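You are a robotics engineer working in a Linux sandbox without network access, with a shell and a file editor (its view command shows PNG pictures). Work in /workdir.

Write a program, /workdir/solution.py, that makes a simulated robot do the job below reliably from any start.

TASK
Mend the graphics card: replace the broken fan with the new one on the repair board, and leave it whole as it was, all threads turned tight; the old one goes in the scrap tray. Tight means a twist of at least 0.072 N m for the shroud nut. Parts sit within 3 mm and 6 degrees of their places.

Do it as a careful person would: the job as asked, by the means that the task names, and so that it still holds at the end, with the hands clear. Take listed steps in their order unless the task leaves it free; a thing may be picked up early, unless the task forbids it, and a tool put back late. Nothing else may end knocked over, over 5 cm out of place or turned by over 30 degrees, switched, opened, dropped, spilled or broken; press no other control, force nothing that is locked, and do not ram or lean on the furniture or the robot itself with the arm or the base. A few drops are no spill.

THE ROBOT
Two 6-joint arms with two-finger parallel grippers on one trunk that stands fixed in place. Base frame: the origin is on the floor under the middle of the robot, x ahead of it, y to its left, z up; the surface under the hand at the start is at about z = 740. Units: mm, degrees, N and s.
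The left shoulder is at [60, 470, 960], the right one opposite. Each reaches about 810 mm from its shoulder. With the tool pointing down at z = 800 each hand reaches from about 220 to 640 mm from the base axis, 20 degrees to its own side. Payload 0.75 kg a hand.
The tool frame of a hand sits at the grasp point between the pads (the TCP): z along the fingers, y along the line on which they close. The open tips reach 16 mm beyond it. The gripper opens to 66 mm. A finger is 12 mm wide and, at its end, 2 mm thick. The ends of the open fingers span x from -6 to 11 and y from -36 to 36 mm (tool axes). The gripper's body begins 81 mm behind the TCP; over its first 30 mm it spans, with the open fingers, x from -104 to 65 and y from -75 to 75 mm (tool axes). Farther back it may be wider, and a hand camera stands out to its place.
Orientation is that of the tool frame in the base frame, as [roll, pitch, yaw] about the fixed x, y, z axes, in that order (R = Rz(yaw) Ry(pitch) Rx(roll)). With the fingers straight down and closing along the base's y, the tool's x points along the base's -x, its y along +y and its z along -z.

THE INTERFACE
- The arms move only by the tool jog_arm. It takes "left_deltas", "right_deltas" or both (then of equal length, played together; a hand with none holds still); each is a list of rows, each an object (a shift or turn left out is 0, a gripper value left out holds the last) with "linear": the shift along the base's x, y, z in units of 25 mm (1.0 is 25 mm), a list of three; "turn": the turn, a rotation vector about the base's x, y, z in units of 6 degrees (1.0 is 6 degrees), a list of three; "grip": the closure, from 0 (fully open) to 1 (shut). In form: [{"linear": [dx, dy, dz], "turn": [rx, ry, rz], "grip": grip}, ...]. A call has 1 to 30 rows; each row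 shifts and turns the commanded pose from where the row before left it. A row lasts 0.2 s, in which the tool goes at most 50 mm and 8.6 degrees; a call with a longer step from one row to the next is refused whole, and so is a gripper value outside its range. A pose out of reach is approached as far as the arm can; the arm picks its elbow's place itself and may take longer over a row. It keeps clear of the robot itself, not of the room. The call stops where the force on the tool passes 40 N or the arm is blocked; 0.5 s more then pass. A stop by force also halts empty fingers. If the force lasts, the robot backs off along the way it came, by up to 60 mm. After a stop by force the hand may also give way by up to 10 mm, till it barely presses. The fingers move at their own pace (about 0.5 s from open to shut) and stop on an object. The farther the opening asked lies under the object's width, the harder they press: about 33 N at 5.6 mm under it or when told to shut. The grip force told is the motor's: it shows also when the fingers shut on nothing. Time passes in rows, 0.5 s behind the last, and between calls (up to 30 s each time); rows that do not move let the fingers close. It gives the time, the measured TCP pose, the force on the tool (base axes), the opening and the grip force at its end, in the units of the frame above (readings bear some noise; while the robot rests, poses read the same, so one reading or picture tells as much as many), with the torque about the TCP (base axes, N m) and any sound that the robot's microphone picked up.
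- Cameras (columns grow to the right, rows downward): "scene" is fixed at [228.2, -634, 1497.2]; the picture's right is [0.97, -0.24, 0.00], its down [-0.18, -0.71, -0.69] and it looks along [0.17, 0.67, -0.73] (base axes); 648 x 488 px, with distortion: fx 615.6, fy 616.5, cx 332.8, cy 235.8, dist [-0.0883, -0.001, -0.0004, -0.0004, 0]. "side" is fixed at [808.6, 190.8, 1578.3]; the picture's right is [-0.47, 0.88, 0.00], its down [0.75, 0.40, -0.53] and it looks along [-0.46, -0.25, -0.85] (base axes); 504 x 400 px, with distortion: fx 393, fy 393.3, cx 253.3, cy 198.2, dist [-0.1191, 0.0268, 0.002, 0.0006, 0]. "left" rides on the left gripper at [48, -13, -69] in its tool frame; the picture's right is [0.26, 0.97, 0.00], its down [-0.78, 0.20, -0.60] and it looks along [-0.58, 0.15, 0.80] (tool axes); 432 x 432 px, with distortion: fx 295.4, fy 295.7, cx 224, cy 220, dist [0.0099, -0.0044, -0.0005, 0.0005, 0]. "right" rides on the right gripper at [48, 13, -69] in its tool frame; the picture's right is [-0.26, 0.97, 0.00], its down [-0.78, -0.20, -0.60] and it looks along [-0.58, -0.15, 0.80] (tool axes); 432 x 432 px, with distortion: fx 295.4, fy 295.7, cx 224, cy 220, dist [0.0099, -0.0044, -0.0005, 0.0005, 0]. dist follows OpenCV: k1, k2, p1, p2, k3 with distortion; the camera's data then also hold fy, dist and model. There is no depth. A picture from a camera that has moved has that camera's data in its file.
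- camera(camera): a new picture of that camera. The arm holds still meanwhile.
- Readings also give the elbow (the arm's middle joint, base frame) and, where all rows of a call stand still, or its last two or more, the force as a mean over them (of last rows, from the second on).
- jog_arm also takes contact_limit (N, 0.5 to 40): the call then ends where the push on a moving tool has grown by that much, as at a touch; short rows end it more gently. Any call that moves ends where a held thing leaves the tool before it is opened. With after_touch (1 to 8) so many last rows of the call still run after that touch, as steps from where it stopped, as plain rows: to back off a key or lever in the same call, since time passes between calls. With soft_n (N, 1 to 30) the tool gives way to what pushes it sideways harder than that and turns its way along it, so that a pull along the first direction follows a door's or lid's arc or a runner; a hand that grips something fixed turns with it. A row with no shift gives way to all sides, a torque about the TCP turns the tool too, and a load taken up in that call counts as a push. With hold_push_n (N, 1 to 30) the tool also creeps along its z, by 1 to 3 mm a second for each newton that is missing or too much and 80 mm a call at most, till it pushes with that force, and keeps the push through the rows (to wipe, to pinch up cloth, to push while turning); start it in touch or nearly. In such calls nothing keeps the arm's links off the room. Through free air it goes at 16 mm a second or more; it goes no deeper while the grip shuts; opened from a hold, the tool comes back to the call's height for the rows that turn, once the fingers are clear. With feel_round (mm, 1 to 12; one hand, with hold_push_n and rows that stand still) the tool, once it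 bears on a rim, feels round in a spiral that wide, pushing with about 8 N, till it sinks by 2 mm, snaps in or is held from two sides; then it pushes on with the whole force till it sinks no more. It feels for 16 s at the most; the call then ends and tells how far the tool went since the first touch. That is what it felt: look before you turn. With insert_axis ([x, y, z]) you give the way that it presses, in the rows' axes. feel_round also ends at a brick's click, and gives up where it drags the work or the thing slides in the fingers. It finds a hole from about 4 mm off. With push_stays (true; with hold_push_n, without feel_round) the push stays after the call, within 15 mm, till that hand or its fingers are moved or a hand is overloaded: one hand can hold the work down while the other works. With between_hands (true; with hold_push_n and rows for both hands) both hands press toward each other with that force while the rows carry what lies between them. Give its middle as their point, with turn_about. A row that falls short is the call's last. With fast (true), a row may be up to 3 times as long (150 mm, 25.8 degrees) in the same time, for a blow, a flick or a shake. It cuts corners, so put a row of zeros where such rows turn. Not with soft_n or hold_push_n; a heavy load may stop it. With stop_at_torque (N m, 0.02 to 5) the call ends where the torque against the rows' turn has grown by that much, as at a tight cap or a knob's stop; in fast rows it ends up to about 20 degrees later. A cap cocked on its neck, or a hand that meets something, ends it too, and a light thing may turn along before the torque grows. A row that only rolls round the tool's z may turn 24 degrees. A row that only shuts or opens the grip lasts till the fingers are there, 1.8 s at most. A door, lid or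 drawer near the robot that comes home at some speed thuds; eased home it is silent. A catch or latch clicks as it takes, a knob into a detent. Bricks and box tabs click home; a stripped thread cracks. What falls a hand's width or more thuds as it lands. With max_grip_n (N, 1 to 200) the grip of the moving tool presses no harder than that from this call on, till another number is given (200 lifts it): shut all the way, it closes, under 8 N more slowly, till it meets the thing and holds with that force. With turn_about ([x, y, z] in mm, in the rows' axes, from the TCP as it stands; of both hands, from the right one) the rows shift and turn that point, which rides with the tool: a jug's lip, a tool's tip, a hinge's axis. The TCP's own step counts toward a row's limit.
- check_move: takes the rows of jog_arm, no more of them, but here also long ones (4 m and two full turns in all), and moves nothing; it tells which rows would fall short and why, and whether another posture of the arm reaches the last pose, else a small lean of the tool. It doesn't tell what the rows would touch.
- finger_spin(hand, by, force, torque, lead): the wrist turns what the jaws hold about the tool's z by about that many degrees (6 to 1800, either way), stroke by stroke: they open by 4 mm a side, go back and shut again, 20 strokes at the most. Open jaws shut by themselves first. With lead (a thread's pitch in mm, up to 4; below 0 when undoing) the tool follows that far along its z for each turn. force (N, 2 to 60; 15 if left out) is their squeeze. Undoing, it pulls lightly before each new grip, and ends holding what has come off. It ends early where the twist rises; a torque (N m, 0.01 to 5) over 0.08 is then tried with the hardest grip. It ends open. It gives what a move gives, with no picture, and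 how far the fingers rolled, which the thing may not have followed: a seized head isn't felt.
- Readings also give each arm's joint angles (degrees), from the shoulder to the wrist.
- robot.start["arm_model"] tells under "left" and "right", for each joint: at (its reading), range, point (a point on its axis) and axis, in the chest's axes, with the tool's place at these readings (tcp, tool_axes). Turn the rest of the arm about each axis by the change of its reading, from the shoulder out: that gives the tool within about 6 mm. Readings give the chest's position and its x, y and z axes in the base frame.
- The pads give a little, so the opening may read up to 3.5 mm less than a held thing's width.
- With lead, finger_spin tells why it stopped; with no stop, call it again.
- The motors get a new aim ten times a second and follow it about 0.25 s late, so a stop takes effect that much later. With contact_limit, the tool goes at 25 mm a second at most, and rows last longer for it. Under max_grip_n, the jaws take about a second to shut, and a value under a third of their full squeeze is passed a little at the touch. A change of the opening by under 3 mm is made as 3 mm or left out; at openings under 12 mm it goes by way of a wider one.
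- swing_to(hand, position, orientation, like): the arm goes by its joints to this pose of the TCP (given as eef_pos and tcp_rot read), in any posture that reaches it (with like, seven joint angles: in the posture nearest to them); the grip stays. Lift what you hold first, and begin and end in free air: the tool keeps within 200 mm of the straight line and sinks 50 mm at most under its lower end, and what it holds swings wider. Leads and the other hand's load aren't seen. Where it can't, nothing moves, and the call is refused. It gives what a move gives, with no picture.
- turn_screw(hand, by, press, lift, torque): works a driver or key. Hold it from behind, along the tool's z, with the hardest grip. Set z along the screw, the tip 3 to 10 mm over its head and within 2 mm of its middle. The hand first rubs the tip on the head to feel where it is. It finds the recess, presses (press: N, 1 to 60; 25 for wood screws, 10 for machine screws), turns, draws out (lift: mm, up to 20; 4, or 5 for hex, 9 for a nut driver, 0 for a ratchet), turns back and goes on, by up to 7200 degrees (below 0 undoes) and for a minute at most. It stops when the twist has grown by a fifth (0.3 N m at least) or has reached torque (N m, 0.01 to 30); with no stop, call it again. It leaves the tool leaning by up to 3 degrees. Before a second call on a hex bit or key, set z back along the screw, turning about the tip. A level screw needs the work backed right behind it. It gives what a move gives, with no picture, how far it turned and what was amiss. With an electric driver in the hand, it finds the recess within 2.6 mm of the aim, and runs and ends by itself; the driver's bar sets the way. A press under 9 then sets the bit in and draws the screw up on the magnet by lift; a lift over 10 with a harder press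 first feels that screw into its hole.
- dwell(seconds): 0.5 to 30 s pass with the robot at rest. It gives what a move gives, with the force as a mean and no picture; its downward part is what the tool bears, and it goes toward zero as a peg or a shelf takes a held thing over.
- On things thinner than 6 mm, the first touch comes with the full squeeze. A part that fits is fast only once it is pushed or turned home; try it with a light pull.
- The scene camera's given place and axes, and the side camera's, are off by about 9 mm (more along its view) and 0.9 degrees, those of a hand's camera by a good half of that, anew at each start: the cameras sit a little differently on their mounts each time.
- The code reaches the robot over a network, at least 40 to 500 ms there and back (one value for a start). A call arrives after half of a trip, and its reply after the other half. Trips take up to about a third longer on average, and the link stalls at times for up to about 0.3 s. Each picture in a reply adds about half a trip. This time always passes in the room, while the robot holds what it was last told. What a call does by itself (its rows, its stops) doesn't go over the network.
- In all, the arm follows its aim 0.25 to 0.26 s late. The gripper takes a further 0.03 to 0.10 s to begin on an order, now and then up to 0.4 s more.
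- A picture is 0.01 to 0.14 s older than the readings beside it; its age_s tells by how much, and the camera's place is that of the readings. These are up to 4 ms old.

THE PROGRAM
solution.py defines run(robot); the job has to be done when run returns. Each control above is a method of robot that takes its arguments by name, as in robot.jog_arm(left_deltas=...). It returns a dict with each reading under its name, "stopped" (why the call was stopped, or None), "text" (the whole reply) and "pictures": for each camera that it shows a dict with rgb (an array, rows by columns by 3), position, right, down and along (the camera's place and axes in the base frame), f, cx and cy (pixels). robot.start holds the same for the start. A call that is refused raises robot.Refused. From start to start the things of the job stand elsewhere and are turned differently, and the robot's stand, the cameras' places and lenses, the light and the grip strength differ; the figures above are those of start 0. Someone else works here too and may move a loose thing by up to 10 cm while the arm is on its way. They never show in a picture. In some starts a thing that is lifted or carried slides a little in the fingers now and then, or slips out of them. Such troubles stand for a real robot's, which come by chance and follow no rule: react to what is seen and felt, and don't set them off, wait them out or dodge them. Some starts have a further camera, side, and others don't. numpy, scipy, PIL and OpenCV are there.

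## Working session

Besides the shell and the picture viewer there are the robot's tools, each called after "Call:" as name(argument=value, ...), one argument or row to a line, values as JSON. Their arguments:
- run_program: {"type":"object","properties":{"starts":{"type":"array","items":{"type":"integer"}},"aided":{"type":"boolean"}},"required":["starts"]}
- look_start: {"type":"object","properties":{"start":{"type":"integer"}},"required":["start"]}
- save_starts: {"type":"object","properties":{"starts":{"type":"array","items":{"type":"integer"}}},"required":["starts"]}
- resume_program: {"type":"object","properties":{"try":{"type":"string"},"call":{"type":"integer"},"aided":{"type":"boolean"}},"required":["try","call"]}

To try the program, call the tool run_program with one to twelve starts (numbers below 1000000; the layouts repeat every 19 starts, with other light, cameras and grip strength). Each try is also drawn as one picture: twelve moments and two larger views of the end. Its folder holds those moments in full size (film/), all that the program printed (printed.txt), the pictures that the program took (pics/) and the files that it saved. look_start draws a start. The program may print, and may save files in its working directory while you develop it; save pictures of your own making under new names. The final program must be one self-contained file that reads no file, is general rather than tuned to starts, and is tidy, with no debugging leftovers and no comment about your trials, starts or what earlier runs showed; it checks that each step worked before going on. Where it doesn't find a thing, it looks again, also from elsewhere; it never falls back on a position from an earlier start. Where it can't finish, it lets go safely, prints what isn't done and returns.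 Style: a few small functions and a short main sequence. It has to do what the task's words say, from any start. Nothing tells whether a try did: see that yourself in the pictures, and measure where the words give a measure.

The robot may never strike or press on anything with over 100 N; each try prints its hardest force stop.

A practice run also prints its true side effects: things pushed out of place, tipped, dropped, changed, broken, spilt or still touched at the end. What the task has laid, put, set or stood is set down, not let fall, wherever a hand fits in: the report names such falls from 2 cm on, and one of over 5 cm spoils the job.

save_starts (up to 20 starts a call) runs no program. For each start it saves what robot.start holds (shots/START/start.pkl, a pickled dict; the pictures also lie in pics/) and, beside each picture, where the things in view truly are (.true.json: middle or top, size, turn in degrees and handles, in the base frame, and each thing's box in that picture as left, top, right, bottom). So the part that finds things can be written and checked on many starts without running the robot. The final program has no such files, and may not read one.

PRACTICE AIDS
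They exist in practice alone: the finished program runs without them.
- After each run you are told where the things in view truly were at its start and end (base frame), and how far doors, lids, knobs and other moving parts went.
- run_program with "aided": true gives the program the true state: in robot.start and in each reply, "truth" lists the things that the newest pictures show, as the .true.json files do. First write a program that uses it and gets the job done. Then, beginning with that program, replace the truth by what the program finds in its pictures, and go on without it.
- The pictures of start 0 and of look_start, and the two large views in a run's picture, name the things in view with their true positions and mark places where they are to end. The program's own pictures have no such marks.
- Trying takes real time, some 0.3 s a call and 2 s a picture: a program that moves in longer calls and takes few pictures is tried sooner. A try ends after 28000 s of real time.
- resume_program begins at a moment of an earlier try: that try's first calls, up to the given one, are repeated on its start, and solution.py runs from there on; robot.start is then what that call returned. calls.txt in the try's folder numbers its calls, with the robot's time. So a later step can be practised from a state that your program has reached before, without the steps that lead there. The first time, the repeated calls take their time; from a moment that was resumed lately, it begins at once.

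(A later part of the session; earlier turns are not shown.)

```bash
cd /workdir && cat dev/core.py
```

```text
import cv2
import numpy as np
from numpy.linalg import inv, norm
from scipy.ndimage import gaussian_filter1d, map_coordinates
from scipy.spatial.transform import Rotation


class Mishap(Exception):
    """A step did not go as it was meant to."""


# ---------------------------------------------------------------- poses

def pose(place=(0, 0, 0), turn=(0, 0, 0)):
    """A 4 x 4 pose from a place and a rotation vector in degrees."""
    T = np.eye(4)
    T[:3, :3] = cv2.Rodrigues(np.radians(np.array(turn, float)))[0]
    T[:3, 3] = place
    return T


def turn_of(R):
    return Rotation.from_matrix(R[:3, :3]).as_rotvec(degrees=True)


def gap(goal, T):
    """The shift and the turn that take pose T to the goal."""
    return np.r_[goal[:3, 3] - T[:3, 3], turn_of(goal[:3, :3] @ T[:3, :3].T)]


def carry(T, points):
    return np.asarray(points, float) @ T[:3, :3].T + T[:3, 3]


def raised(T, height):
    return pose((0, 0, height)) @ T


def flat(place, yaw=0):
    return pose(place, (0, 0, yaw))


def downward(place, yaw=0, lean=0):
    """The tool pointing down; a lean takes the wrist to the camera's side."""
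    return flat(place, yaw) @ pose(turn=(0, 180 - lean, 0))


def heading(T):
    return np.degrees(np.arctan2(-T[0, 1], T[1, 1]))


def wrapped(angle, period=360):
    return (angle + period / 2) % period - period / 2


def tilt(T):
    return np.degrees(np.arccos(np.clip(T[2, 2], -1, 1)))


def between(A, B, turn, share):
    """The pose part way from A to B, on a way that changes the heading by turn."""
    end = flat((0, 0, 0), -turn) @ B
    T = flat((0, 0, 0), turn * share) @ pose(turn=gap(end, A)[3:] * share) @ A
    T[:3, 3] = A[:3, 3] + (B[:3, 3] - A[:3, 3]) * share
    return T


# ---------------------------------------------------------------- outlines
# An outline has a row for each sample: point, direction along the edge, direction out of the thing.

def line(a, b, out, step=2.5):
    a, b = np.array(a, float), np.array(b, float)
    count = max(2, int(norm(b - a) / step))
    share = (np.arange(count)[:, None] + 0.5) / count
    return np.c_[a + (b - a) * share, np.tile(np.r_[(b - a) / norm(b - a), out], (count, 1))]


def ring(middle, radius, sign=1, count=40):
    angle = np.arange(count) * 2 * np.pi / count
    out = np.c_[np.cos(angle), np.sin(angle), 0 * angle]
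    return np.c_[np.array(middle) + radius * out, np.cross((0, 0, 1), out), sign * out]


def rectangle(x, y, z, corner):
    return np.vstack([line((s * x, corner - y, z), (s * x, y - corner, z), (s, 0, 0)) for s in (-1, 1)]
                     + [line((corner - x, s * y, z), (x - corner, s * y, z), (0, s, 0)) for s in (-1, 1)])


def hexagon(middle, radius):
    corners = ring(middle, radius, count=6)[:, :3]
    return np.vstack([line(0.85 * a + 0.15 * b, 0.15 * a + 0.85 * b, (a + b) / 2 - middle, 0.8)
                      for a, b in zip(corners, np.roll(corners, 1, 0))])


def facing(outline, eye):
    """Which samples have their wall turned to the eye."""
    sight = eye - outline[:, :3]
    return (sight * outline[:, 6:]).sum(1) > 0.03 * norm(sight, axis=1)


def silhouette(outline, eye, depth):
    """The outline of an upright prism: walls that face the eye end at their foot."""
    seen = outline.copy()
    seen[facing(outline, eye), 2] -= depth
    return seen


# A shape gives, for an eye's place, a thing's outlines, each with the picture layer in which the thing stands out.

def shroud_shape(eye):
    outline = np.vstack([rectangle(29.05, 78.1, 13, 4)] + [ring((0, y, 13), 22.85, -1) for y in (-31, 31)])
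    return [("red", outline[~facing(outline, eye)])]


def fan_shape(eye):
    holes = [ring((x, y, 12), 2.15, count=12) for x in (-20, 20) for y in (-20, 20)]
    return [("dark", np.vstack(holes + [silhouette(rectangle(25, 25, 12, 4), eye, 12)])),
            ("pale", ring((0, 0, 11.65), 7.6, count=32))]


def nut_shape(eye):
    foot = ring((0, 0, 0), 6.05)
    return [("steel", ring((0, 0, 19.4), 8)), ("cool", foot[facing(foot, eye)])]


def tray_shape(eye):
    return [("warm", silhouette(rectangle(55, 65, 25, 8), eye, 25))]


def card_shape(eye):
    contacts = rectangle(2.9, 43.9, 11.7, 0.5) + np.r_[-37.2, -2.5, np.zeros(7)]
    return [("warm", np.vstack([contacts] + [hexagon((0, y, 38.5), 4.68) for y in (-69, 69)]))]


def finger_outline(width):
    edges = []
    for s in (-1, 1):
        y = s * width / 2
        edges += [line((8.7, y + s * 3.1, 14.2), (15.9, y + s * 17.5, -20), (1, s, 1), 1.5),
                  line((-1.9, y + s * 0.15, 13.4), (-21.2, y + s * 5.5, -40), (-1, -s, 0), 2),
                  line((7, y, 16.1), (0.4, y - s * 0.1, 15.9), (0, 0, 1), 0.8)]
    return [("dark", np.vstack(edges))]


def finger_bodies(width):
    corners = np.array([(8.3, 0, 16), (8.3, 2.4, 16), (-1, 0, 16), (-1, 2.4, 16), (20, 5.5, -40),
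                        (20, 26, -40), (-21, 5.5, -40), (-27, 7, -56), (-27, 30, -56), (16, 7, -56)])
    return [(corners + (0, width / 2, 0)) * (1, s, 1) for s in (-1, 1)]


# ---------------------------------------------------------------- pictures

class Picture:
    """A camera's picture, with the means to fit outlines to its edges."""

    def __init__(self, data):
        self.rgb = data["rgb"]
        self.focal = np.array([data["f"], data.get("fy", data["f"])])
        self.centre = np.array([data["cx"], data["cy"]])
        self.dist = np.array(data.get("dist", np.zeros(5)), float)
        self.given = pose(data["position"], turn_of(np.c_[data["right"], data["down"], data["along"]]))
        self.hidden = np.zeros(self.rgb.shape[:2], np.uint8)
        r, g, b = np.moveaxis(self.rgb.astype(np.float32), 2, 0)
        self.layers = {"red": r - g, "cool": g - r, "warm": r - b, "pale": r, "steel": np.minimum(r - b, g - r + 30),
                       "dark": -12 * np.sqrt(np.maximum(np.maximum(r, g), b))}

    def project(self, points):
        """Pixels of points that are given in the camera's frame."""
        k1, k2, p1, p2, k3 = self.dist
        x, y = (points[:, :2] / np.maximum(points[:, 2:], 1)).T
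        rr = np.minimum(x * x + y * y, 2)
        radial = 1 + rr * (k1 + rr * (k2 + rr * k3))
        return np.c_[x * radial + 2 * p1 * x * y + p2 * (rr + 2 * x * x),
                     y * radial + 2 * p2 * x * y + p1 * (rr + 2 * y * y)] * self.focal + self.centre

    def hide(self, view, body, windows=()):
        """Leaves out what lies behind a convex body, but for the windows in it."""
        cover = np.zeros_like(self.hidden)
        for points, value in [(body, 1)] + [(window, 0) for window in windows]:
            hull = cv2.convexHull(self.project(carry(view, points)).clip(-3000, 3000).astype(np.int32))
            cv2.fillConvexPoly(cover, hull, value)
            cv2.polylines(cover, [hull], True, 1, 6)
        self.hidden |= cover

    def shows(self, pixels):
        cell = np.round(pixels).astype(int)
        within = cell.clip(4, np.array(self.hidden.shape[::-1]) - 5)
        return (cell == within).all(1) & (self.hidden[within[:, 1], within[:, 0]] == 0)

    def sample(self, layer, view, points):
        """A layer's values at those of the points that show."""
        pixels = self.project(carry(view, points))
        return map_coordinates(self.layers[layer], pixels[self.shows(pixels)].T[::-1], order=1)

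    def trace(self, view, outline):
        """Pixels and outward normals of an outline."""
        pixels, along, out = (self.project(carry(view, outline[:, :3] + 0.2 * step))
                              for step in (0, outline[:, 3:6], outline[:, 6:]))
        normals = (along - pixels)[:, ::-1] * (1, -1)
        normals *= np.sign((normals * (out - pixels)).sum(1, keepdims=True))
        return pixels, normals / (norm(normals, axis=1, keepdims=True) + 1e-9)

    def edges(self, layer, pixels, normals, reach):
        """How far along each normal the layer falls off; NaN where it doesn't."""
        steps = np.arange(-reach - 2, reach + 2.1, 0.5)
        probes = pixels[:, None] + steps[:, None] * normals[:, None]
        aside = normals[:, None, ::-1] * (1, -1)
        profile = sum(map_coordinates(self.layers[layer], (probes + k * aside).T[::-1], order=1, mode="nearest")
                      for k in (-1, 0, 1)).T / 3
        fall = -2 * gaussian_filter1d(profile, 1.4, axis=1, order=1)
        before, here, after = fall[:, 3:-5], fall[:, 4:-4], fall[:, 5:-3]
        peaks = here * ((here >= before) & (here >= after) & (here > 4)) * np.exp(-0.5 * (steps[4:-4] / reach) ** 2)
        best = np.arange(len(pixels)), peaks.argmax(1)
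        bend = np.minimum(before[best] - 2 * here[best] + after[best], -1e-6)
        offset = steps[4:-4][best[1]] + 0.25 * (before[best] - after[best]) / bend
        return np.where(peaks[best] > 0, offset, np.nan)

    def match(self, view, shape, reach):
        """The visible samples of a shape, with the edge pixels found for them and their normals."""
        found = [np.zeros((0, 7))]
        for layer, outline in shape(inv(view)[:3, 3]):
            pixels, normals = self.trace(view, outline)
            seen = self.shows(pixels)
            if seen.any():
                offset = self.edges(layer, pixels[seen], normals[seen], reach)
                found.append(np.c_[outline[seen, :3], pixels[seen] + offset[:, None] * normals[seen], normals[seen]])
        return np.vstack(found)

    def miss(self, view, found):
        return ((found[:, 3:5] - self.project(carry(view, found[:, :3]))) * found[:, 5:]).sum(1)


def fit(sights, guess, spread, reach, start=None):
    """Refines parameters, known as guess with covariance spread, until shapes lie on their edges.

    A sight is (picture, view, shape): view(x) is the shape's pose in the camera's frame, and
    shape(eye) gives its outlines. Returns the parameters, their covariance, and for how many
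    samples, and what share of those in view, an edge lies within a pixel.
    """
    x, prior = np.array(guess if start is None else start, float), inv(spread)
    for reach in [r for r in (20, 14, 10, 7, 5, 3.5, 2.5, 2) if r <= reach]:
        found = [picture.match(view(x), shape, reach) for picture, view, shape in sights]

        def misses(values):
            return np.concatenate([picture.miss(view(values), f) for (picture, view, _), f in zip(sights, found)])

        miss = misses(x)
        known = np.isfinite(miss)
        slope = np.stack([(miss - misses(x + step))[known] / 0.01 for step in np.eye(len(x)) * 0.01], 1)
        change = np.zeros(len(x))
        for scale in reach / np.array([1, 2, 3, 3.5, 3.5]):
            weight = (1 + ((miss[known] - slope @ change) / scale) ** 2) ** -2 / (reach / 2) ** 2
            information = slope.T @ (slope * weight[:, None]) + prior
            change = np.linalg.solve(information, slope.T @ (weight * miss[known]) - prior @ (x - guess))
        x = x + change
    hits = int((np.abs(misses(x)) < 1).sum())
    return x, inv(information), hits, hits / max(len(miss), 1)


def best_start(sight, guess, spread, count=600):
    """Of many parameters drawn around the guess, those that put the shape most nearly on edges."""
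    picture, view, shape = sight
    draws = np.random.default_rng(0).multivariate_normal(guess, spread, count)
    scores = np.zeros(count)
    for layer, outline in shape(inv(view(guess))[:3, 3]):
        smooth = cv2.GaussianBlur(picture.layers[layer], (0, 0), 3)
        slope = np.dstack(np.gradient(smooth)[::-1])
        for i, x in enumerate(draws):
            pixels, normals = picture.trace(view(x), outline)
            seen = picture.shows(pixels)
            columns, rows = np.round(pixels[seen]).astype(int).T
            scores[i] += (-(slope[rows, columns] * normals[seen]).sum(1)).clip(0, 8).sum()
    return draws[np.argsort(-scores)[:6]]


def search(sights, guess, spread):
    """A fit from the best of several starts, for a guess that is only rough."""
    fits = [fit(sights, guess, spread, 14, start) for start in best_start(sights[0], guess, spread)]
    return max(fits, key=lambda result: result[2])


# ---------------------------------------------------------------- things

class Thing:
    """A part or the tray. Its frame lies under its middle; its pose is given in the card's frame."""

    def __init__(self, name, shape, size, symmetry, seat=None, rise=0, depth=3, sure=0.8, windows=()):
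        self.name, self.shape, self.size, self.windows = name, shape, np.array(size), windows
        self.symmetry = symmetry   # the least turn after which it is the same again
        self.seat = seat           # its pose on the card
        self.rise = rise           # how far above its seat it meets its pins or studs
        self.depth = depth         # how far above its foot the fingertips take it
        self.sure = sure           # the share of its outline that has to show where it lies free
        self.pose, self.lost = None, False

    @property
    def corners(self):
        return np.array([(x, y, z) for x in (-0.5, 0.5) for y in (-0.5, 0.5) for z in (0, 1)]) * self.size

    @property
    def seated(self):
        return self.pose is not None and self.seat is not None and not self.lost and self.sits(self.pose)

    def sits(self, T):
        """Whether a pose is that of its seat."""
        off = gap(T, self.seat)
        return norm(off[:2]) < 3 and off[2] < 1.5 and tilt(T) < 4

    def refit(self, picture, view, start, spread):
        """Its pose near start, and the share of its outline that the picture shows there."""
        sights = [(picture, lambda x: view @ start @ pose(x[:3], x[3:]), self.shape)]
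        guess, spread = np.zeros(6), np.diag(spread) ** 2
        x, _, hits, share = fit(sights, guess, spread, 5)
        if share < self.sure:
            farther = search(sights, guess, spread)
            if farther[2] > 1.15 * hits:
                x, _, hits, share = farther
        samples = sum(len(outline) for _, outline in self.shape(inv(view @ start)[:3, 3]))
        return start @ pose(x[:3], x[3:]), min(share, 2 * hits / samples)

    def spot(self, picture, view, level=0):
        """Poses at a level, likeliest first, at which its outline follows the picture's edges."""
        ys, xs = np.mgrid[-420:420, -240:280]
        pixels = picture.project(carry(view, np.c_[xs.ravel(), ys.ravel(), np.full(xs.size, level + self.size[2])]))
        yaws = np.arange(0, self.symmetry, 250 / self.size.max())
        scores = np.zeros((len(yaws),) + xs.shape, np.float32)
        for layer, outline in self.shape(np.array([0, 0, 1e4])):
            plan = cv2.remap(picture.layers[layer], pixels.astype(np.float32).reshape(*xs.shape, 2), None, 1)
            slope = np.array(np.gradient(cv2.GaussianBlur(plan, (0, 0), 1.3))[::-1])
            slope *= picture.shows(pixels).reshape(xs.shape) / (norm(slope, axis=0) + 3)
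            for score, yaw in zip(scores, yaws):
                turned = flat((0, 0, 0), yaw)
                columns, rows, _ = np.round(carry(turned, outline[:, :3]) + 85).astype(int).T
                for part, out in zip(slope, carry(turned, outline[:, 6:]).T):
                    kernel = np.zeros((171, 171), np.float32)
                    np.add.at(kernel, (rows, columns), -out)
                    score += cv2.filter2D(part, -1, kernel, borderType=cv2.BORDER_CONSTANT)
        best = scores.max(0)
        for _ in range(4):
            cell = np.unravel_index(best.argmax(), best.shape)
            yield flat((xs[cell], ys[cell], level), wrapped(yaws[scores[:, cell[0], cell[1]].argmax()], self.symmetry))
            best[np.hypot(xs - xs[cell], ys - ys[cell]) < self.size[0] / 2] = 0


# ---------------------------------------------------------------- arms

JOINTS = [0, 1, 3, 4, 5, 6]
FRICTION = np.array([0.13, 0.8, 0.37, 0.14, 0.16, 0.1])   # degrees by which each joint trails its command
SMALLEST = np.array([0.04, 0.08, 0.07, 0.1, 0.1, 0.15])   # degrees below which a joint is left alone
STIFFNESS = np.array([1.0, 2.3, 2.7, 0.6, 1.3, 0.2])      # N m per degree
WORK_AREA = np.array([360, 0, 748])                       # the middle of what lies before the robot, base frame
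OFFSETS = np.array([1.2, 0.8, 0.8, 2.5, 2.5, 5.0])        # degrees by which each joint's reading may be off


class Arm:
    """One arm and its camera. Poses are true poses in the card's frame."""

    def __init__(self, robot, side):
        self.robot, self.side, self.sign = robot, side, 1 if side == "left" else -1
        self.yaw = -90 * self.sign
        self.rest = downward((20, 350 * self.sign, 200), self.yaw)
        model, chest = robot.start["arm_model"][side], np.array(robot.start["chest position"])
        self.at = np.array(model["at"])[JOINTS]
        self.range = np.array(model["range"])[JOINTS]
        self.points = np.array(model["point"])[JOINTS] + chest
        self.axes = np.array(model["axis"])[JOINTS]
        self.axes /= norm(self.axes, axis=1, keepdims=True)
        self.tcp = pose(model["tcp"] + chest, turn_of(np.array(model["tool_axes"]).T))
        self.errors = np.r_[np.zeros(6), -WORK_AREA, 0]   # joint offsets, then the base's place and yaw
        self.spread = np.diag(np.r_[OFFSETS, 12, 12, 5, 5] ** 2)
        self.friction, self.sag = FRICTION, np.array([0, -1.1, -0.4, 0, 0, 0])
        self.q = self.at
        self.read(robot.start)
        self.command = self.reading.copy()
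        self.mount = inv(self.reading) @ Picture(robot.start["pictures"][side]).given
        self.load = self.grasp = None

    def chain(self, q):
        """The tool's pose in the base frame at these joint angles, and its change per degree."""
        T, axes, points = np.eye(4), [], []
        for axis, point, angle in zip(self.axes, self.points, q - self.at):
            axes.append(T[:3, :3] @ axis)
            points.append(carry(T, point))
            joint = pose(point, axis * angle)
            joint[:3, 3] -= joint[:3, :3] @ point
            T = T @ joint
        T = T @ self.tcp
        return T, np.r_[np.radians(np.cross(axes, T[:3, 3] - points)).T, np.transpose(axes)]

    def solve(self, goal, q):
        """The joint angles, near q, for a pose in the base frame."""
        for _ in range(40):
            T, slope = self.chain(q)
            step = np.linalg.solve(slope.T @ slope + 1e-3 * np.eye(6), slope.T @ gap(goal, T))
            q = (q + step / max(1, np.abs(step).max() / 12)).clip(*self.range.T)
            if np.abs(step).max() < 0.003:
                break
        return q

    def placed(self, errors):
        return flat(errors[6:9], errors[9]) @ self.chain(self.q + errors[:6])[0]

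    @property
    def tool(self):
        return self.placed(self.errors)

    @property
    def held(self):
        return self.tool @ self.grasp

    @property
    def view(self):
        return inv(self.tool @ self.mount)

    @property
    def rolled(self):
        """The wrist's roll, clockwise as seen from above."""
        return -self.sign * self.q[5]

    def in_base(self, T):
        return inv(flat(self.errors[6:9], self.errors[9])) @ T

    def anchor(self, T):
        """Makes a flat pose the origin of the arm's frame."""
        base = inv(T) @ flat(self.errors[6:9], self.errors[9])
        self.errors[6:] = *base[:3, 3], heading(base)

    def angles_for(self, goal, near):
        return self.solve(self.in_base(goal), near + self.errors[:6]) - self.errors[:6]

    def stretch(self, goal):
        """The share of its easy reach that a pose takes; poses too near the trunk count as beyond it."""
        T = self.in_base(goal)
        return norm(carry(T, (0, 0, -200)) - self.points[1]) / 584 + (T[0, 3] < 250)

    def read(self, reply):
        self.reply, before = reply, self.q
        turn = Rotation.from_euler("xyz", reply[self.side + "_tcp_rot"], degrees=True)
        self.reading = pose(reply[self.side + "_eef_pos"], turn.as_rotvec(degrees=True))
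        self.q = self.solve(self.reading, np.array(reply[self.side + "_joint angles"])[JOINTS])
        self.width = reply[self.side + "_width"]
        self.spread[:6, :6] += np.diag(np.minimum(0.03 + 0.01 * np.abs(self.q - before), 0.15) ** 2)

    def jog(self, rows, **options):
        for first in range(0, len(rows), 30):
            self.read(self.robot.jog_arm(**{self.side + "_deltas": rows[first:first + 30]}, **options))
            if self.reply["stopped"] or "out of reach" in self.reply["text"]:
                self.command = self.reading.copy()
                break

    def swing(self, goal):
        """A move by the joints, after which the commanded pose is known exactly."""
        q = self.angles_for(goal, self.q * (1, 1, 1, 1, 1, 0)) + self.sag
        self.command = self.chain(q)[0]
        turn = Rotation.from_matrix(self.command[:3, :3]).as_euler("xyz", degrees=True)
        self.read(self.robot.swing_to(hand=self.side, position=list(self.command[:3, 3]), orientation=list(turn),
                                      like=list(np.insert(q, 2, 0))))

    def rows_to(self, q, longest=48):
        """The rows that take the command to these joint angles."""
        goal = self.chain(q)[0]
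        step, self.command = gap(goal, self.command), goal
        count = int(max(norm(step[:3]) / longest, norm(step[3:]) / 8.4)) + 1
        return [{"linear": list(step[:3] / 25 / count), "turn": list(step[3:] / 6 / count)} for _ in range(count)]

    def steer(self, goal, step=30, free=True):
        """One straight move, with each joint's command leading it by what its friction takes."""
        start, q, rows = self.tool, self.q, []
        turn = self.rolled - wrapped(self.rolled - heading(goal) + heading(start))
        count = int(max(norm(gap(goal, start)[:3]) / step, abs(turn) / 7.5, norm(goal[:3, 2] - start[:3, 2]) * 10)) + 1
        for i in range(1, count + 1):
            onward = self.angles_for(between(start, goal, turn, i / count), q)
            way = np.clip((onward - q) * count / SMALLEST, -1, 1)
            if i == 1:
                rows += self.rows_to(q + self.sag + 0.7 * way * self.friction)
            q = onward
            rows += self.rows_to(q + self.sag + way * self.friction)
        self.jog(rows)
        if free and not self.reply["stopped"]:
            short = (q - self.q).clip(-1, 1) * (np.abs(way) == 1)
            self.sag += short * (0.7 if count > 3 else 0.35)
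            self.friction = (self.friction + 0.12 * short * way).clip(0.6 * FRICTION, 1.6 * FRICTION)

    def go(self, goal, within, step=30):
        """Steers through free air until the tool is that near its goal."""
        for attempt in range(14):
            self.steer(goal, step)
            if self.reply["stopped"]:
                raise Mishap(f"the {self.side} arm was stopped: {self.reply['stopped']}")
            miss = gap(goal, self.tool)
            if max(norm(miss[:2]), abs(miss[2]) / 2, norm(miss[3:])) < within * (1 + attempt / 8):
                return
        if norm(miss[:3]) > 3 * within + 3:
            raise Mishap(f"the {self.side} arm fell short")

    def lean_on(self, force):
        """Leaves the joints where they are, pressing down with this force (pulling, below 0)."""
        torque = np.degrees(self.chain(self.q)[1][2]) / 1000 * -force
        self.jog(self.rows_to(self.q + self.sag + torque / STIFFNESS, 3))

    def roll_to(self, angle, step=23.5, **options):
        turn = angle - self.rolled
        count = int(abs(turn) / step) + 1
        rows = [{"turn": list(self.command[:3, 2] * turn / 6 / count)}] * count
        self.command = self.command @ pose(turn=(0, 0, turn))
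        self.jog(rows, **options)

    def open(self, width, **options):
        self.jog([{"grip": float(np.clip(1 - width / 66, 0, 1))}], **options)

    def unroll(self):
        self.roll_to(wrapped(self.rolled + heading(self.tool) - self.yaw))

    def picture(self):
        """A new picture, from which the load's pose in the hand is corrected; fingers and load are left out of it."""
        picture = Picture(self.robot.camera(camera=self.side)["pictures"][self.side])
        for body in finger_bodies(self.width):
            picture.hide(inv(self.mount), body)
        if self.load:
            grasp, share = self.load.refit(picture, inv(self.mount), self.grasp, (0.7, 1.5, 1.5, 3, 1, 1.5))
            if share > 0.6 * self.load.sure:
                self.grasp = grasp
            picture.hide(inv(self.mount) @ self.grasp, self.load.corners, self.load.windows)
        return picture

    def calibrate(self):
        """Finds how the camera sits on its mount, from the fingers at two openings."""
        sights, given = [], self.mount
        for width in (38, 66):
            self.open(width)
            outline = finger_outline(self.width)
            picture = Picture(self.robot.camera(camera=self.side)["pictures"][self.side])
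            sights.insert(0, (picture, lambda x: inv(given @ pose(x[:3], x[3:])), lambda eye, o=outline: o))
        x, _, hits, share = search(sights, np.zeros(6), np.diag([3.5] * 3 + [0.5] * 3) ** 2)
        self.mount = given @ pose(x[:3], x[3:])
        return share

    def locate(self, picture, marks):
        """Corrects the arm's errors from a picture of things that are fixed in the card's frame."""
        sights = [(picture, lambda x, T=mark.pose: inv(self.placed(x) @ self.mount) @ T, mark.shape) for mark in marks]
        self.spread[6:, 6:] += np.diag([0.3, 0.3, 0.1, 0.15]) ** 2
        result = fit(sights, self.errors, self.spread, 7)
        if result[3] < 0.6:
            result = max(result, search(sights, self.errors, self.spread), key=lambda r: r[2])
        if result[2] > 30 and result[3] > 0.5:
            self.errors, self.spread = result[:2]
            return True
        return False

    def bring(self, goal, within, step=30):
        """Takes the load to a pose."""
        self.go(goal @ inv(self.grasp), within, step)
        if not self.holds(self.load):
            raise Mishap(f"the {self.load.name} left the fingers")

    def holds(self, thing):
        return abs(self.width - thing.size[0] + 1) < 4

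    def grip(self, thing, lean=0):
        """The tool's pose in the frame of a thing that it holds."""
        return downward((0, 0, thing.depth + 8.3 * np.sin(np.radians(lean))), self.yaw, lean) @ pose((0, 0, -16))
```

```bash
cd /workdir && cat dev/job.py; cat dev/dbg.py; cat dev/mk.sh
```

```text
# ---------------------------------------------------------------- the job

BOARD = np.array([(-130, -320), (170, 320)])   # the repair board's corners, about the card in its brackets
STUDS = np.array([(0, 69, 0), (0, -69, 0)])
LOW, HIGH = 44, 56        # heights at which a load clears what lies on the board, and the studs
ROLL = 165                # degrees that the wrist rolls either way
GRIP, HARDEST = 20, 200   # limits of the squeeze, N
TWIST = 0.12              # N m to which a nut is tightened


class Job:
    """The things on the repair board, and what the two arms do with them, one arm at a time."""

    def __init__(self, robot):
        self.robot = robot
        self.arms = [Arm(robot, "left"), Arm(robot, "right")]
        self.card = Thing("card", card_shape, (82, 190, 49), 360)
        self.card.pose = np.eye(4)
        self.tray = Thing("scrap tray", tray_shape, (110, 130, 25), 180)
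        self.shroud = Thing("shroud", shroud_shape, (58, 156, 13), 180, flat((0, 0, 28)), 10.5, sure=0.9,
                            windows=[ring((0, y, 12), 22)[:, :3] for y in (-31, 31)])
        self.good, self.old, self.new = self.fans = [Thing(kind + " fan", fan_shape, (50, 50, 12), 90, rise=5.5)
                                                     for kind in ("good", "broken", "new")]
        self.nuts = [Thing(side + " nut", nut_shape, (16, 16, 20), 1, raised(flat(stud), 45.5), 4, depth=6, sure=0.58)
                     for side, stud in zip(("left", "right"), STUDS)]

    def others(self, thing):
        things = [self.card, self.tray, self.shroud] + self.fans + self.nuts
        return [other for other in things if other is not thing and other.pose is not None]

    @property
    def marks(self):
        """The things that show where the card is."""
        seated = [thing for thing in [self.shroud] + self.fans if thing.seated and thing is not self.arm.load]
        return [self.shroud] if self.shroud in seated else [self.card] + seated

    # -------- getting about

    def use(self, arm):
        if arm is not self.arm:
            self.arm.go(self.arm.rest, 10, 40)
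            self.arm = arm

    def rise(self):
        self.arm.go(raised(self.arm.tool, max(95 - self.arm.tool[2, 3], 0)), 5, 10)
        self.arm.unroll()

    def choose(self, thing, poses, most):
        """The arm and the least lean with which the thing can be held at all these poses."""
        for lean in range(0, most + 1, 4):
            stretches = [max(arm.stretch(T @ arm.grip(thing, lean)) for T in poses) for arm in self.arms]
            if min(stretches) <= 1:
                return self.arms[int(np.argmin(stretches))], lean
        return None, 0

    def free_spot(self, arms):
        """The nearest place on the board that has room for the load and that these arms reach."""
        thing = self.arm.load
        places = np.mgrid[BOARD[0, 0]:BOARD[1, 0]:5, BOARD[0, 1]:BOARD[1, 1]:5].reshape(2, -1).T
        half = thing.size[:2] / 2
        free = ((places - half > BOARD[0] + 5) & (places + half < BOARD[1] - 5)).all(1)
        for other in self.others(thing):
            corners = carry(other.pose, other.corners)[:, :2]
            free &= ((places + half + 22 < corners.min(0)) | (places - half - 22 > corners.max(0))).any(1)
        for place in places[free][np.argsort(norm(places[free] - self.arm.held[:2, 3], axis=1))]:
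            spot = flat((*place, 0))
            if all(arm.stretch(spot @ (inv(arm.grasp) if arm.load else arm.grip(thing))) < 0.99 for arm in arms):
                return spot
        raise Mishap(f"no room for the {thing.name}")

    # -------- looking

    def look(self):
        return self.arm.locate(self.arm.picture(), self.marks)

    def look_at(self, place, height):
        """A picture of a place from above, or from as near to there as the arm gets."""
        arm = self.arm
        above = downward((place[0], place[1] + arm.sign * (0.3 * height - 25), height), arm.yaw)
        way = [between(above, arm.rest, 0, share) for share in np.linspace(0, 1, 40)]
        arm.go(next((T for T in way if arm.stretch(T) <= 1), arm.rest), 5, 40)
        return arm.picture()

    def sightings(self, thing, picture, levels):
        """The poses at which the picture shows something with the thing's outline."""
        view = self.arm.view
        for other in self.others(thing):
            if other in self.fans + self.nuts and not other.lost:
                picture.hide(view @ other.pose, other.corners)
        for level in levels:
            for guess in thing.spot(picture, view, level):
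                T, share = thing.refit(picture, view, guess, (3, 3, 3, 2, 2, 3))
                if share > 0.8 * thing.sure:
                    yield T

    def find(self, thing, near, levels=(0,), only=None):
        """Looks for a thing around a place and then all over the board, and makes sure from close by."""
        places = [(near[0], near[1] + y) for y in (0, 90, -90)]
        places += sorted([(20, y) for y in range(-260, 261, 130)], key=lambda place: abs(place[1] - near[1]))
        for place in places:
            aside = self.arm.in_base(flat((*place, 0)))[1, 3] + 50 * self.arm.sign
            self.use(only or self.arms[int(aside < 0)])
            self.arm.open(66)
            for guess in self.sightings(thing, self.look_at(place, 200), levels):
                picture = self.look_at(guess[:2, 3], guess[2, 3] + 100 + thing.size.max() / 3)
                T, share = thing.refit(picture, self.arm.view, guess, (4, 4, 3, 2, 2, 3))
                if share > 0.9 * thing.sure:
                    thing.pose, thing.lost = T, False
                    return
        raise Mishap(f"the {thing.name} is nowhere to be seen")

    def confirm(self, thing, spread=(3, 3, 1.5, 0.7, 0.7, 3)):
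        """Makes sure from a new picture that the thing is still there, and corrects its pose."""
        picture = self.arm.picture()
        self.arm.locate(picture, self.marks)
        T, share = thing.refit(picture, self.arm.view, thing.pose, spread)
        thing.lost = share < 0.65 * thing.sure
        if thing.lost:
            raise Mishap(f"the {thing.name} is not where it was")
        thing.pose = T

    def regain(self, thing):
        if thing.lost:
            self.find(thing, thing.pose[:2, 3], (0, 26))

    def find_card(self, arm):
        """Ties an arm's frame to the card, by the shroud."""
        self.find(self.shroud, (0, 0), [28], arm)
        arm.anchor(flat((*self.shroud.pose[:2, 3], 0), heading(self.shroud.pose)))
        self.shroud.pose = self.shroud.seat
        if not (self.look() and arm.locate(self.look_at((0, arm.sign * 30), 110), self.marks)):
            raise Mishap("the card does not show clearly")

    def find_broken_fan(self):
        """The broken fan is the one whose hub bears the yellow label."""
        picture = self.look_at((0, self.arm.sign * 30), 110)
        seats = [flat((0, y, 26)) for y in (-31, 31)]
        hubs = [picture.sample("warm", self.arm.view @ seat, ring((0, 0, 11.65), 4.5)[:, :3]).mean() for seat in seats]
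        if not abs(hubs[0] - hubs[1]) > 25:
            raise Mishap("neither fan shows as the broken one")
        self.good.seat = self.good.pose = seats[int(np.argmin(hubs))]
        self.new.seat = self.old.seat = self.old.pose = seats[int(np.argmax(hubs))]

    # -------- handling

    def pick(self, thing, goals=()):
        """Takes a thing up, with an arm that can also bring it to the goals."""
        arm, lean = self.choose(thing, [thing.pose, *goals], 32)
        if not arm:
            raise Mishap(f"the {thing.name} is out of reach")
        self.use(arm)
        arm.open(thing.size[0] + 12)
        for height, within, step in ((80, 3, 40), (25, 1.5, 10), (0, 1, 5)):
            arm.go(raised(thing.pose @ arm.grip(thing, lean), height), within, step)
            self.confirm(thing)
        arm.open(0, max_grip_n=GRIP)
        if not arm.holds(thing):
            raise Mishap(f"the fingers missed the {thing.name}")
        arm.load, arm.grasp = thing, inv(arm.tool) @ thing.pose
        arm.picture()
        arm.bring(raised(arm.held, 8), 3, 3)

    def ferry(self, goal):
        """Carries the load to above its goal, no higher than it has to be."""
        arm, start = self.arm, self.arm.held
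        way = [between(start, goal, wrapped(heading(goal) - heading(start)), share) for share in np.linspace(0, 1, 30)]
        over = [(np.abs(carry(inv(T), STUDS)[:, :2]) < arm.load.size[:2] / 2 + 12).all(1).any() for T in way]
        for i, T in enumerate(way):
            T[2, 3] = HIGH if over[i] else LOW
            if i in (0, len(way) - 1):
                arm.bring(T, 3, 25 if i else 6)
                self.look()
            elif over[i - 1] != over[i + 1]:
                arm.bring(T, 4, 25)

    def set_down(self, goal):
        arm = self.arm
        arm.bring(raised(goal, 5), 2, 8)
        arm.steer(raised(goal, -3) @ inv(arm.grasp), 2, free=False)
        self.release()

    def seat(self):
        """Lowers the load onto its pins or studs, and tries anew where it comes to stand on them."""
        arm, thing = self.arm, self.arm.load
        for x, y in [(0, 0), (0, 0), (0, 0), (0.8, 0), (-0.8, 0), (0, 0.8), (0, -0.8)]:
            goal = flat((x, y, 0)) @ thing.seat
            arm.bring(raised(goal, thing.rise + 4), 1.2, 5)
            self.look()
            arm.bring(raised(goal, thing.rise + 2), 0.5, 2)
            arm.steer(raised(goal, -3) @ inv(arm.grasp), 1.5, free=False)
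            self.look()
            if thing.sits(arm.held):
                return self.release()
        raise Mishap(f"the {thing.name} does not go home")

    def release(self):
        """Lets the load go, sees where it lies, and rises."""
        arm, thing = self.arm, self.arm.load
        thing.pose, arm.load = arm.held, None
        arm.lean_on(0)
        arm.open(thing.size[0] + 12)
        arm.go(raised(arm.tool, 30), 3, 6)
        self.confirm(thing, (0.5, 0.5, 1.5, 2, 2, 2))
        self.rise()

    def park(self, arms=()):
        """Puts the load on the board, where these arms reach it too."""
        spot = self.free_spot([self.arm, *arms])
        self.ferry(spot)
        self.set_down(spot)

    def fetch(self, thing, goal):
        """Takes a thing to above its goal; where no arm reaches both, one lays it out for the other."""
        self.regain(thing)
        if not self.choose(thing, [thing.pose, goal], 16)[0]:
            self.pick(thing)
            self.park(self.arms)
        self.pick(thing, [goal])
        self.ferry(goal)

    def recover(self):
        """Ends with an empty hand, clear of the work."""
        arm, thing = self.arm, self.arm.load
        if thing and arm.holds(thing):
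            self.park()
        elif thing:
            thing.pose, thing.lost, arm.load = arm.held, True, None
        arm.open(arm.width + 14)
        self.rise()

    # -------- turning nuts

    def reach_nut(self, nut):
        self.use(min(self.arms, key=lambda arm: arm.stretch(nut.seat @ arm.grip(nut))))
        self.arm.open(28)
        for height, within, step in ((110, 2, 40), (85, 1, 10)):
            self.arm.go(downward((*nut.seat[:2, 3], height), self.arm.yaw), within, step)
            if not self.look():
                raise Mishap("the card is not where it was")

    def take_nut(self, nut, roll, height, squeeze, press):
        """A new grip on a nut on its stud, with the wrist rolled to an angle."""
        arm = self.arm
        arm.open(28)
        arm.lean_on(0)
        arm.roll_to(roll)
        arm.go(downward((*nut.seat[:2, 3], np.clip(height, 63, 67)), heading(arm.tool)), 0.9, 4)
        arm.open(0, max_grip_n=squeeze)
        if not arm.holds(nut):
            raise Mishap(f"the fingers missed the {nut.name}")
        arm.lean_on(press)

    def leave_nut(self):
        self.arm.open(28)
        self.rise()

    def unscrew(self, nut):
        """Turns a nut off its thread and lifts it, without letting go after the last stroke."""
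        self.reach_nut(nut)
        arm, home = self.arm, self.arm.rolled
        for stroke in range(8):
            self.take_nut(nut, ROLL, 63 + 0.65 * stroke, GRIP if stroke else HARDEST, 2)
            arm.roll_to(-ROLL if stroke < 7 else home)
            if stroke > 4 and arm.tool[2, 3] > 69.5:
                break
        arm.roll_to(home)
        arm.load, arm.grasp = nut, inv(arm.grip(nut))
        arm.bring(raised(nut.seat, 8), 2, 3)
        T, _ = self.shroud.refit(arm.picture(), arm.view, self.shroud.pose, (1, 1, 3, 2, 2, 1))
        if (T - self.shroud.pose)[2] @ (*nut.seat[:2, 3], 0, 1) > 4:
            self.set_down(raised(nut.seat, 1))
            raise Mishap(f"the {nut.name} is still on its thread")

    # -------- steps

    def prepare(self):
        for arm in self.arms[::-1]:
            arm.swing(arm.rest)
            if arm.calibrate() < 0.6:
                raise Mishap(f"the {arm.side} camera does not show its fingers")

    def survey(self):
        for arm in self.arms:
            self.find_card(arm)
        self.find_broken_fan()
        self.find(self.tray, (20, -230))
        self.find(self.new, (20, 230))
        for nut in self.nuts:
            nut.pose = nut.seat

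    def take_off(self, thing):
        self.regain(thing)
        if thing in self.nuts and thing.seated:
            self.unscrew(thing)
        elif (np.abs(thing.pose[:2, 3]) < (self.card.size + thing.size)[:2] / 2).all():
            self.pick(thing)
        if self.arm.load:
            self.park()

    def scrap(self, fan):
        self.regain(self.tray)
        self.fetch(fan, flat((*self.tray.pose[:2, 3], 4)))
        self.confirm(self.tray, (5, 5, 1.5, 0.5, 0.5, 4))
        self.set_down(flat((*self.tray.pose[:2, 3], 4)))

    def install(self, thing):
        self.fetch(thing, thing.seat)
        self.seat()
        if not thing.seated:
            raise Mishap(f"the {thing.name} is not seated")

    def tighten(self, nut):
        """Runs a nut down until the twist rises, then turns it slowly with the hardest grip until it is tight."""
        self.reach_nut(nut)
        arm = self.arm
        for stroke in range(14):
            self.take_nut(nut, -ROLL, 67 - 0.65 * stroke, GRIP, 2)
            arm.roll_to(ROLL, stop_at_torque=0.08)
            if arm.reply["stopped"]:
                self.take_nut(nut, 0, 67 - 0.65 * stroke, HARDEST, 1)
                arm.roll_to(45, 3, stop_at_torque=TWIST)
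                if arm.reply["stopped"]:
                    self.leave_nut()
                    self.confirm(nut, (0.3, 0.3, 4, 0.5, 0.5, 1))
                    return
        raise Mishap(f"the {nut.name} does not get tight")

    def withdraw(self):
        self.arm.go(self.arm.rest, 10, 40)

    def persist(self, step, *things):
        """Does a step, anew after each mishap."""
        for attempt in range(5):
            try:
                if attempt:
                    self.recover()
                step(*things)
                return True
            except (Mishap, self.robot.Refused) as mishap:
                print(mishap)
        return False


def run(robot):
    job = Job(robot)
    left, right = job.nuts
    steps = [(job.prepare,), (job.survey,), (job.take_off, left), (job.take_off, right), (job.take_off, job.shroud),
             (job.scrap, job.old), (job.install, job.new), (job.install, job.shroud),
             (job.install, left), (job.tighten, left), (job.install, right), (job.tighten, right)]
    while steps and job.persist(*steps[0]):
        steps.pop(0)
    for step, *things in steps:
        print("not done:", step.__name__.replace("_", " "), *(thing.name for thing in things))
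    if steps:
        job.persist(job.recover)
    job.persist(job.withdraw)


# ======================= DEV ONLY
import pickle, time, traceback, copy
np.set_printoptions(precision=2, suppress=True, linewidth=200)
LOG = []; STATE = []; GOS = []; SNAP = {}; ARMS = {}; JOB = []
VERBOSE = globals().get('VERBOSE', False); RESUME = globals().get('RESUME', None); STOP = globals().get('STOP', 99)
_lines = open('log.txt', 'w')
def note(*a):
    print(*a, file=_lines); _lines.flush()
_print = print
def say(*a):
    _print(*a); note(*a)
class Proxy:
    def __init__(s, robot):
        s._r = robot; s.start = robot.start; s.Refused = robot.Refused; s.n = 0; s.last = robot.start; s.truth = {}; s.t = 0; LOG.append(('start', {}, robot.start))
    def __getattr__(s, name):
        def f(**k):
            r = getattr(s._r, name)(**k); s.n += 1; LOG.append((name, k, r)); s.last = r; s.t = r.get('time') or s.t
            extra = [l[:160] for l in r['text'].split('\n') if not l.startswith(('time', 'left_', 'right_', 'chest', 'taken', 'left joints allow', 'right joints allow', 'stops so far'))]
            if extra and name != 'check_move': note('  #', s.n, name, {a: b for a, b in k.items() if 'deltas' not in a and a not in ('position', 'orientation', 'like')}, extra)
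            return r
        return f
_init = Arm.__init__
def init(s, *a, **k):
    _init(s, *a, **k); ARMS[s.side] = s
Arm.__init__ = init
THINGS = {}
_tinit = Thing.__init__
def tinit(s, *a, **k):
    _tinit(s, *a, **k); THINGS[s.name] = s
Thing.__init__ = tinit
def checkpoint(name):
    r = ARMS['left'].robot
    arms = {k: copy.deepcopy({a: (b.name if a == 'load' and b else b) for a, b in A.__dict__.items() if a != 'robot'}) for k, A in ARMS.items()}
    SNAP[name] = (r.n, r.start, arms, JOB[0].arm.side, {k: copy.deepcopy((t.pose, t.seat, t.lost)) for k, t in THINGS.items()})
    pickle.dump(SNAP, open('snap.pkl', 'wb'))
def restore(run, name):
    n, start, arms, side, things = pickle.load(open('/workdir/runs/%s/snap.pkl' % run, 'rb'))[name]
    robot = ARMS['left'].robot
    robot.n = n; robot.start = start; LOG[0] = ('start', {}, start); LOG.extend([('old', {}, {})] * n)
    for k, d in arms.items():
        A = ARMS[k]; A.__dict__.update(d)
        if A.load: A.load = THINGS[A.load]
    for k, v in things.items(): THINGS[k].pose, THINGS[k].seat, THINGS[k].lost = v
    JOB[0].arm = ARMS[side]
def tr(name):
    name = {'new fan': 'fan', 'good fan': 'fan', 'shroud': 'fan shroud'}.get(name, 'shroud nut' if 'nut' in name else name)
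    return [(*[int(v) for v in t['centre']], int(t['yaw']), t['tilt']) for t in ARMS['left'].robot.last.get('truth', []) if t['name'] == name and 'centre' in t]
def six(T): return np.r_[T[:3, 3], turn_of(T)]
def st(A, tag, name=None):
    name = name or (A.load.name if A.load else '')
    note(tag, A.side, '#', A.robot.n, 'load' if A.load else 'tool', six(A.held) if A.load else A.tool[:3, 3], 'roll %.1f' % A.rolled, 'w', A.width, 'F', A.reply[A.side + '_ft_force'], A.reply[A.side + '_wrist_torque'][2], tr(name))
_go = Arm.go
def go(s, goal, *a, **k):
    n = s.robot.n; r = _go(s, goal, *a, **k)
    if VERBOSE or s.robot.n - n > 7: note('  go', s.side, goal[:3, 3], a, 'calls', s.robot.n - n, 'miss', gap(goal, s.tool), '#', s.robot.n)
    GOS.append((s.robot.n - n, a, k, gap(goal, s.tool))); return r
Arm.go = go
_steer = Arm.steer
def steer(s, goal, step=30, free=True):
    _steer(s, goal, step, free)
    if not free: st(s, 'pressed')
Arm.steer = steer
_roll = Arm.roll_to
def roll(s, *a, **k):
    _roll(s, *a, **k)
    if s.width < 20: st(s, 'rolled', 'nut')
Arm.roll_to = roll
_pic = Arm.picture
def pic(s, *a, **k):
    STATE.append(dict(n=s.robot.n + 1, side=s.side, q=s.q.copy(), errors=s.errors.copy(), spread=s.spread.copy(), mount=s.mount.copy(), tool=s.tool, width=s.width, load=s.load and s.load.name, grasp=s.grasp, fits=[], things={k: t.pose for k, t in THINGS.items()}))
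    p = _pic(s, *a, **k); p.n = s.robot.n
    cv2.imwrite('n%04d.jpg' % p.n, p.rgb[:, :, ::-1]); return p
Arm.picture = pic
_fit = fit
LASTFIT = []
def fit(*a, **k):
    r = _fit(*a, **k); LASTFIT.append(r[2:]); return r
_loc = Arm.locate
def loc(s, p, marks, *a, **k):
    T = s.tool; LASTFIT.clear(); r = _loc(s, p, marks, *a, **k)
    note('  locate', s.side, '#', s.robot.n, r, '%d %.2f' % max(LASTFIT), len(LASTFIT), 'jump', gap(s.tool, T)); STATE[-1]['located'] = s.tool; STATE[-1]['marks'] = [m.name for m in marks]; return r
Arm.locate = loc
_refit = Thing.refit
def refit(s, p, view, start, spread, *a, **k):
    T, share = _refit(s, p, view, start, spread, *a, **k); held = any(A.load is s for A in ARMS.values())
    if share > 0.45 or held or max(spread) != 3 or spread[2] != 3: note('  held ' if held else '  refit', s.name, '#', getattr(p, 'n', ARMS['left'].robot.n), '%.2f' % share, 'by', six(inv(start) @ T), *(() if held else ('at', T[:3, 3])), tr(s.name))
    if STATE: STATE[-1]['fits'].append((s.name, view @ T, share))
    return T, share
Thing.refit = refit
_persist = Job.persist
COUNT = [0]
def persist(s, step, *things):
    JOB[:] = [s]; i = COUNT[0]; COUNT[0] += 1
    if RESUME and i < RESUME[1]: return True
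    if RESUME and i == RESUME[1]: restore(*RESUME)
    if i >= STOP: return True
    checkpoint(i); say('STEP', i, step.__name__, *[t.name for t in things], '#', s.robot.n, 't', s.robot.t, 'cpu %.0f' % time.process_time())
    return _persist(s, step, *things)
Job.persist = persist
def print(*a, **k):
    if k: return _print(*a, **k)
    say(*a, '#', ARMS['left'].robot.n)
_run = run
def run(robot):
    t = time.time(); c = time.process_time()
    try: _run(Proxy(robot))
    except Exception: say(traceback.format_exc())
    say('real %.0f cpu %.1f' % (time.time() - t, time.process_time() - c))
    pickle.dump((LOG, STATE), open('log.pkl', 'wb')); pickle.dump(GOS, open('gos.pkl', 'wb'))
#!/bin/bash
# usage: mk.sh ["RESUME=('020_start9',3)" ...]
cd /workdir; (cat dev/core.py dev/job.py; for a in "$@"; do echo "$a"; done; cat dev/dbg.py) > solution.py; python3 -m py_compile solution.py && python3 -m pyflakes solution.py 2>/dev/null | head
```

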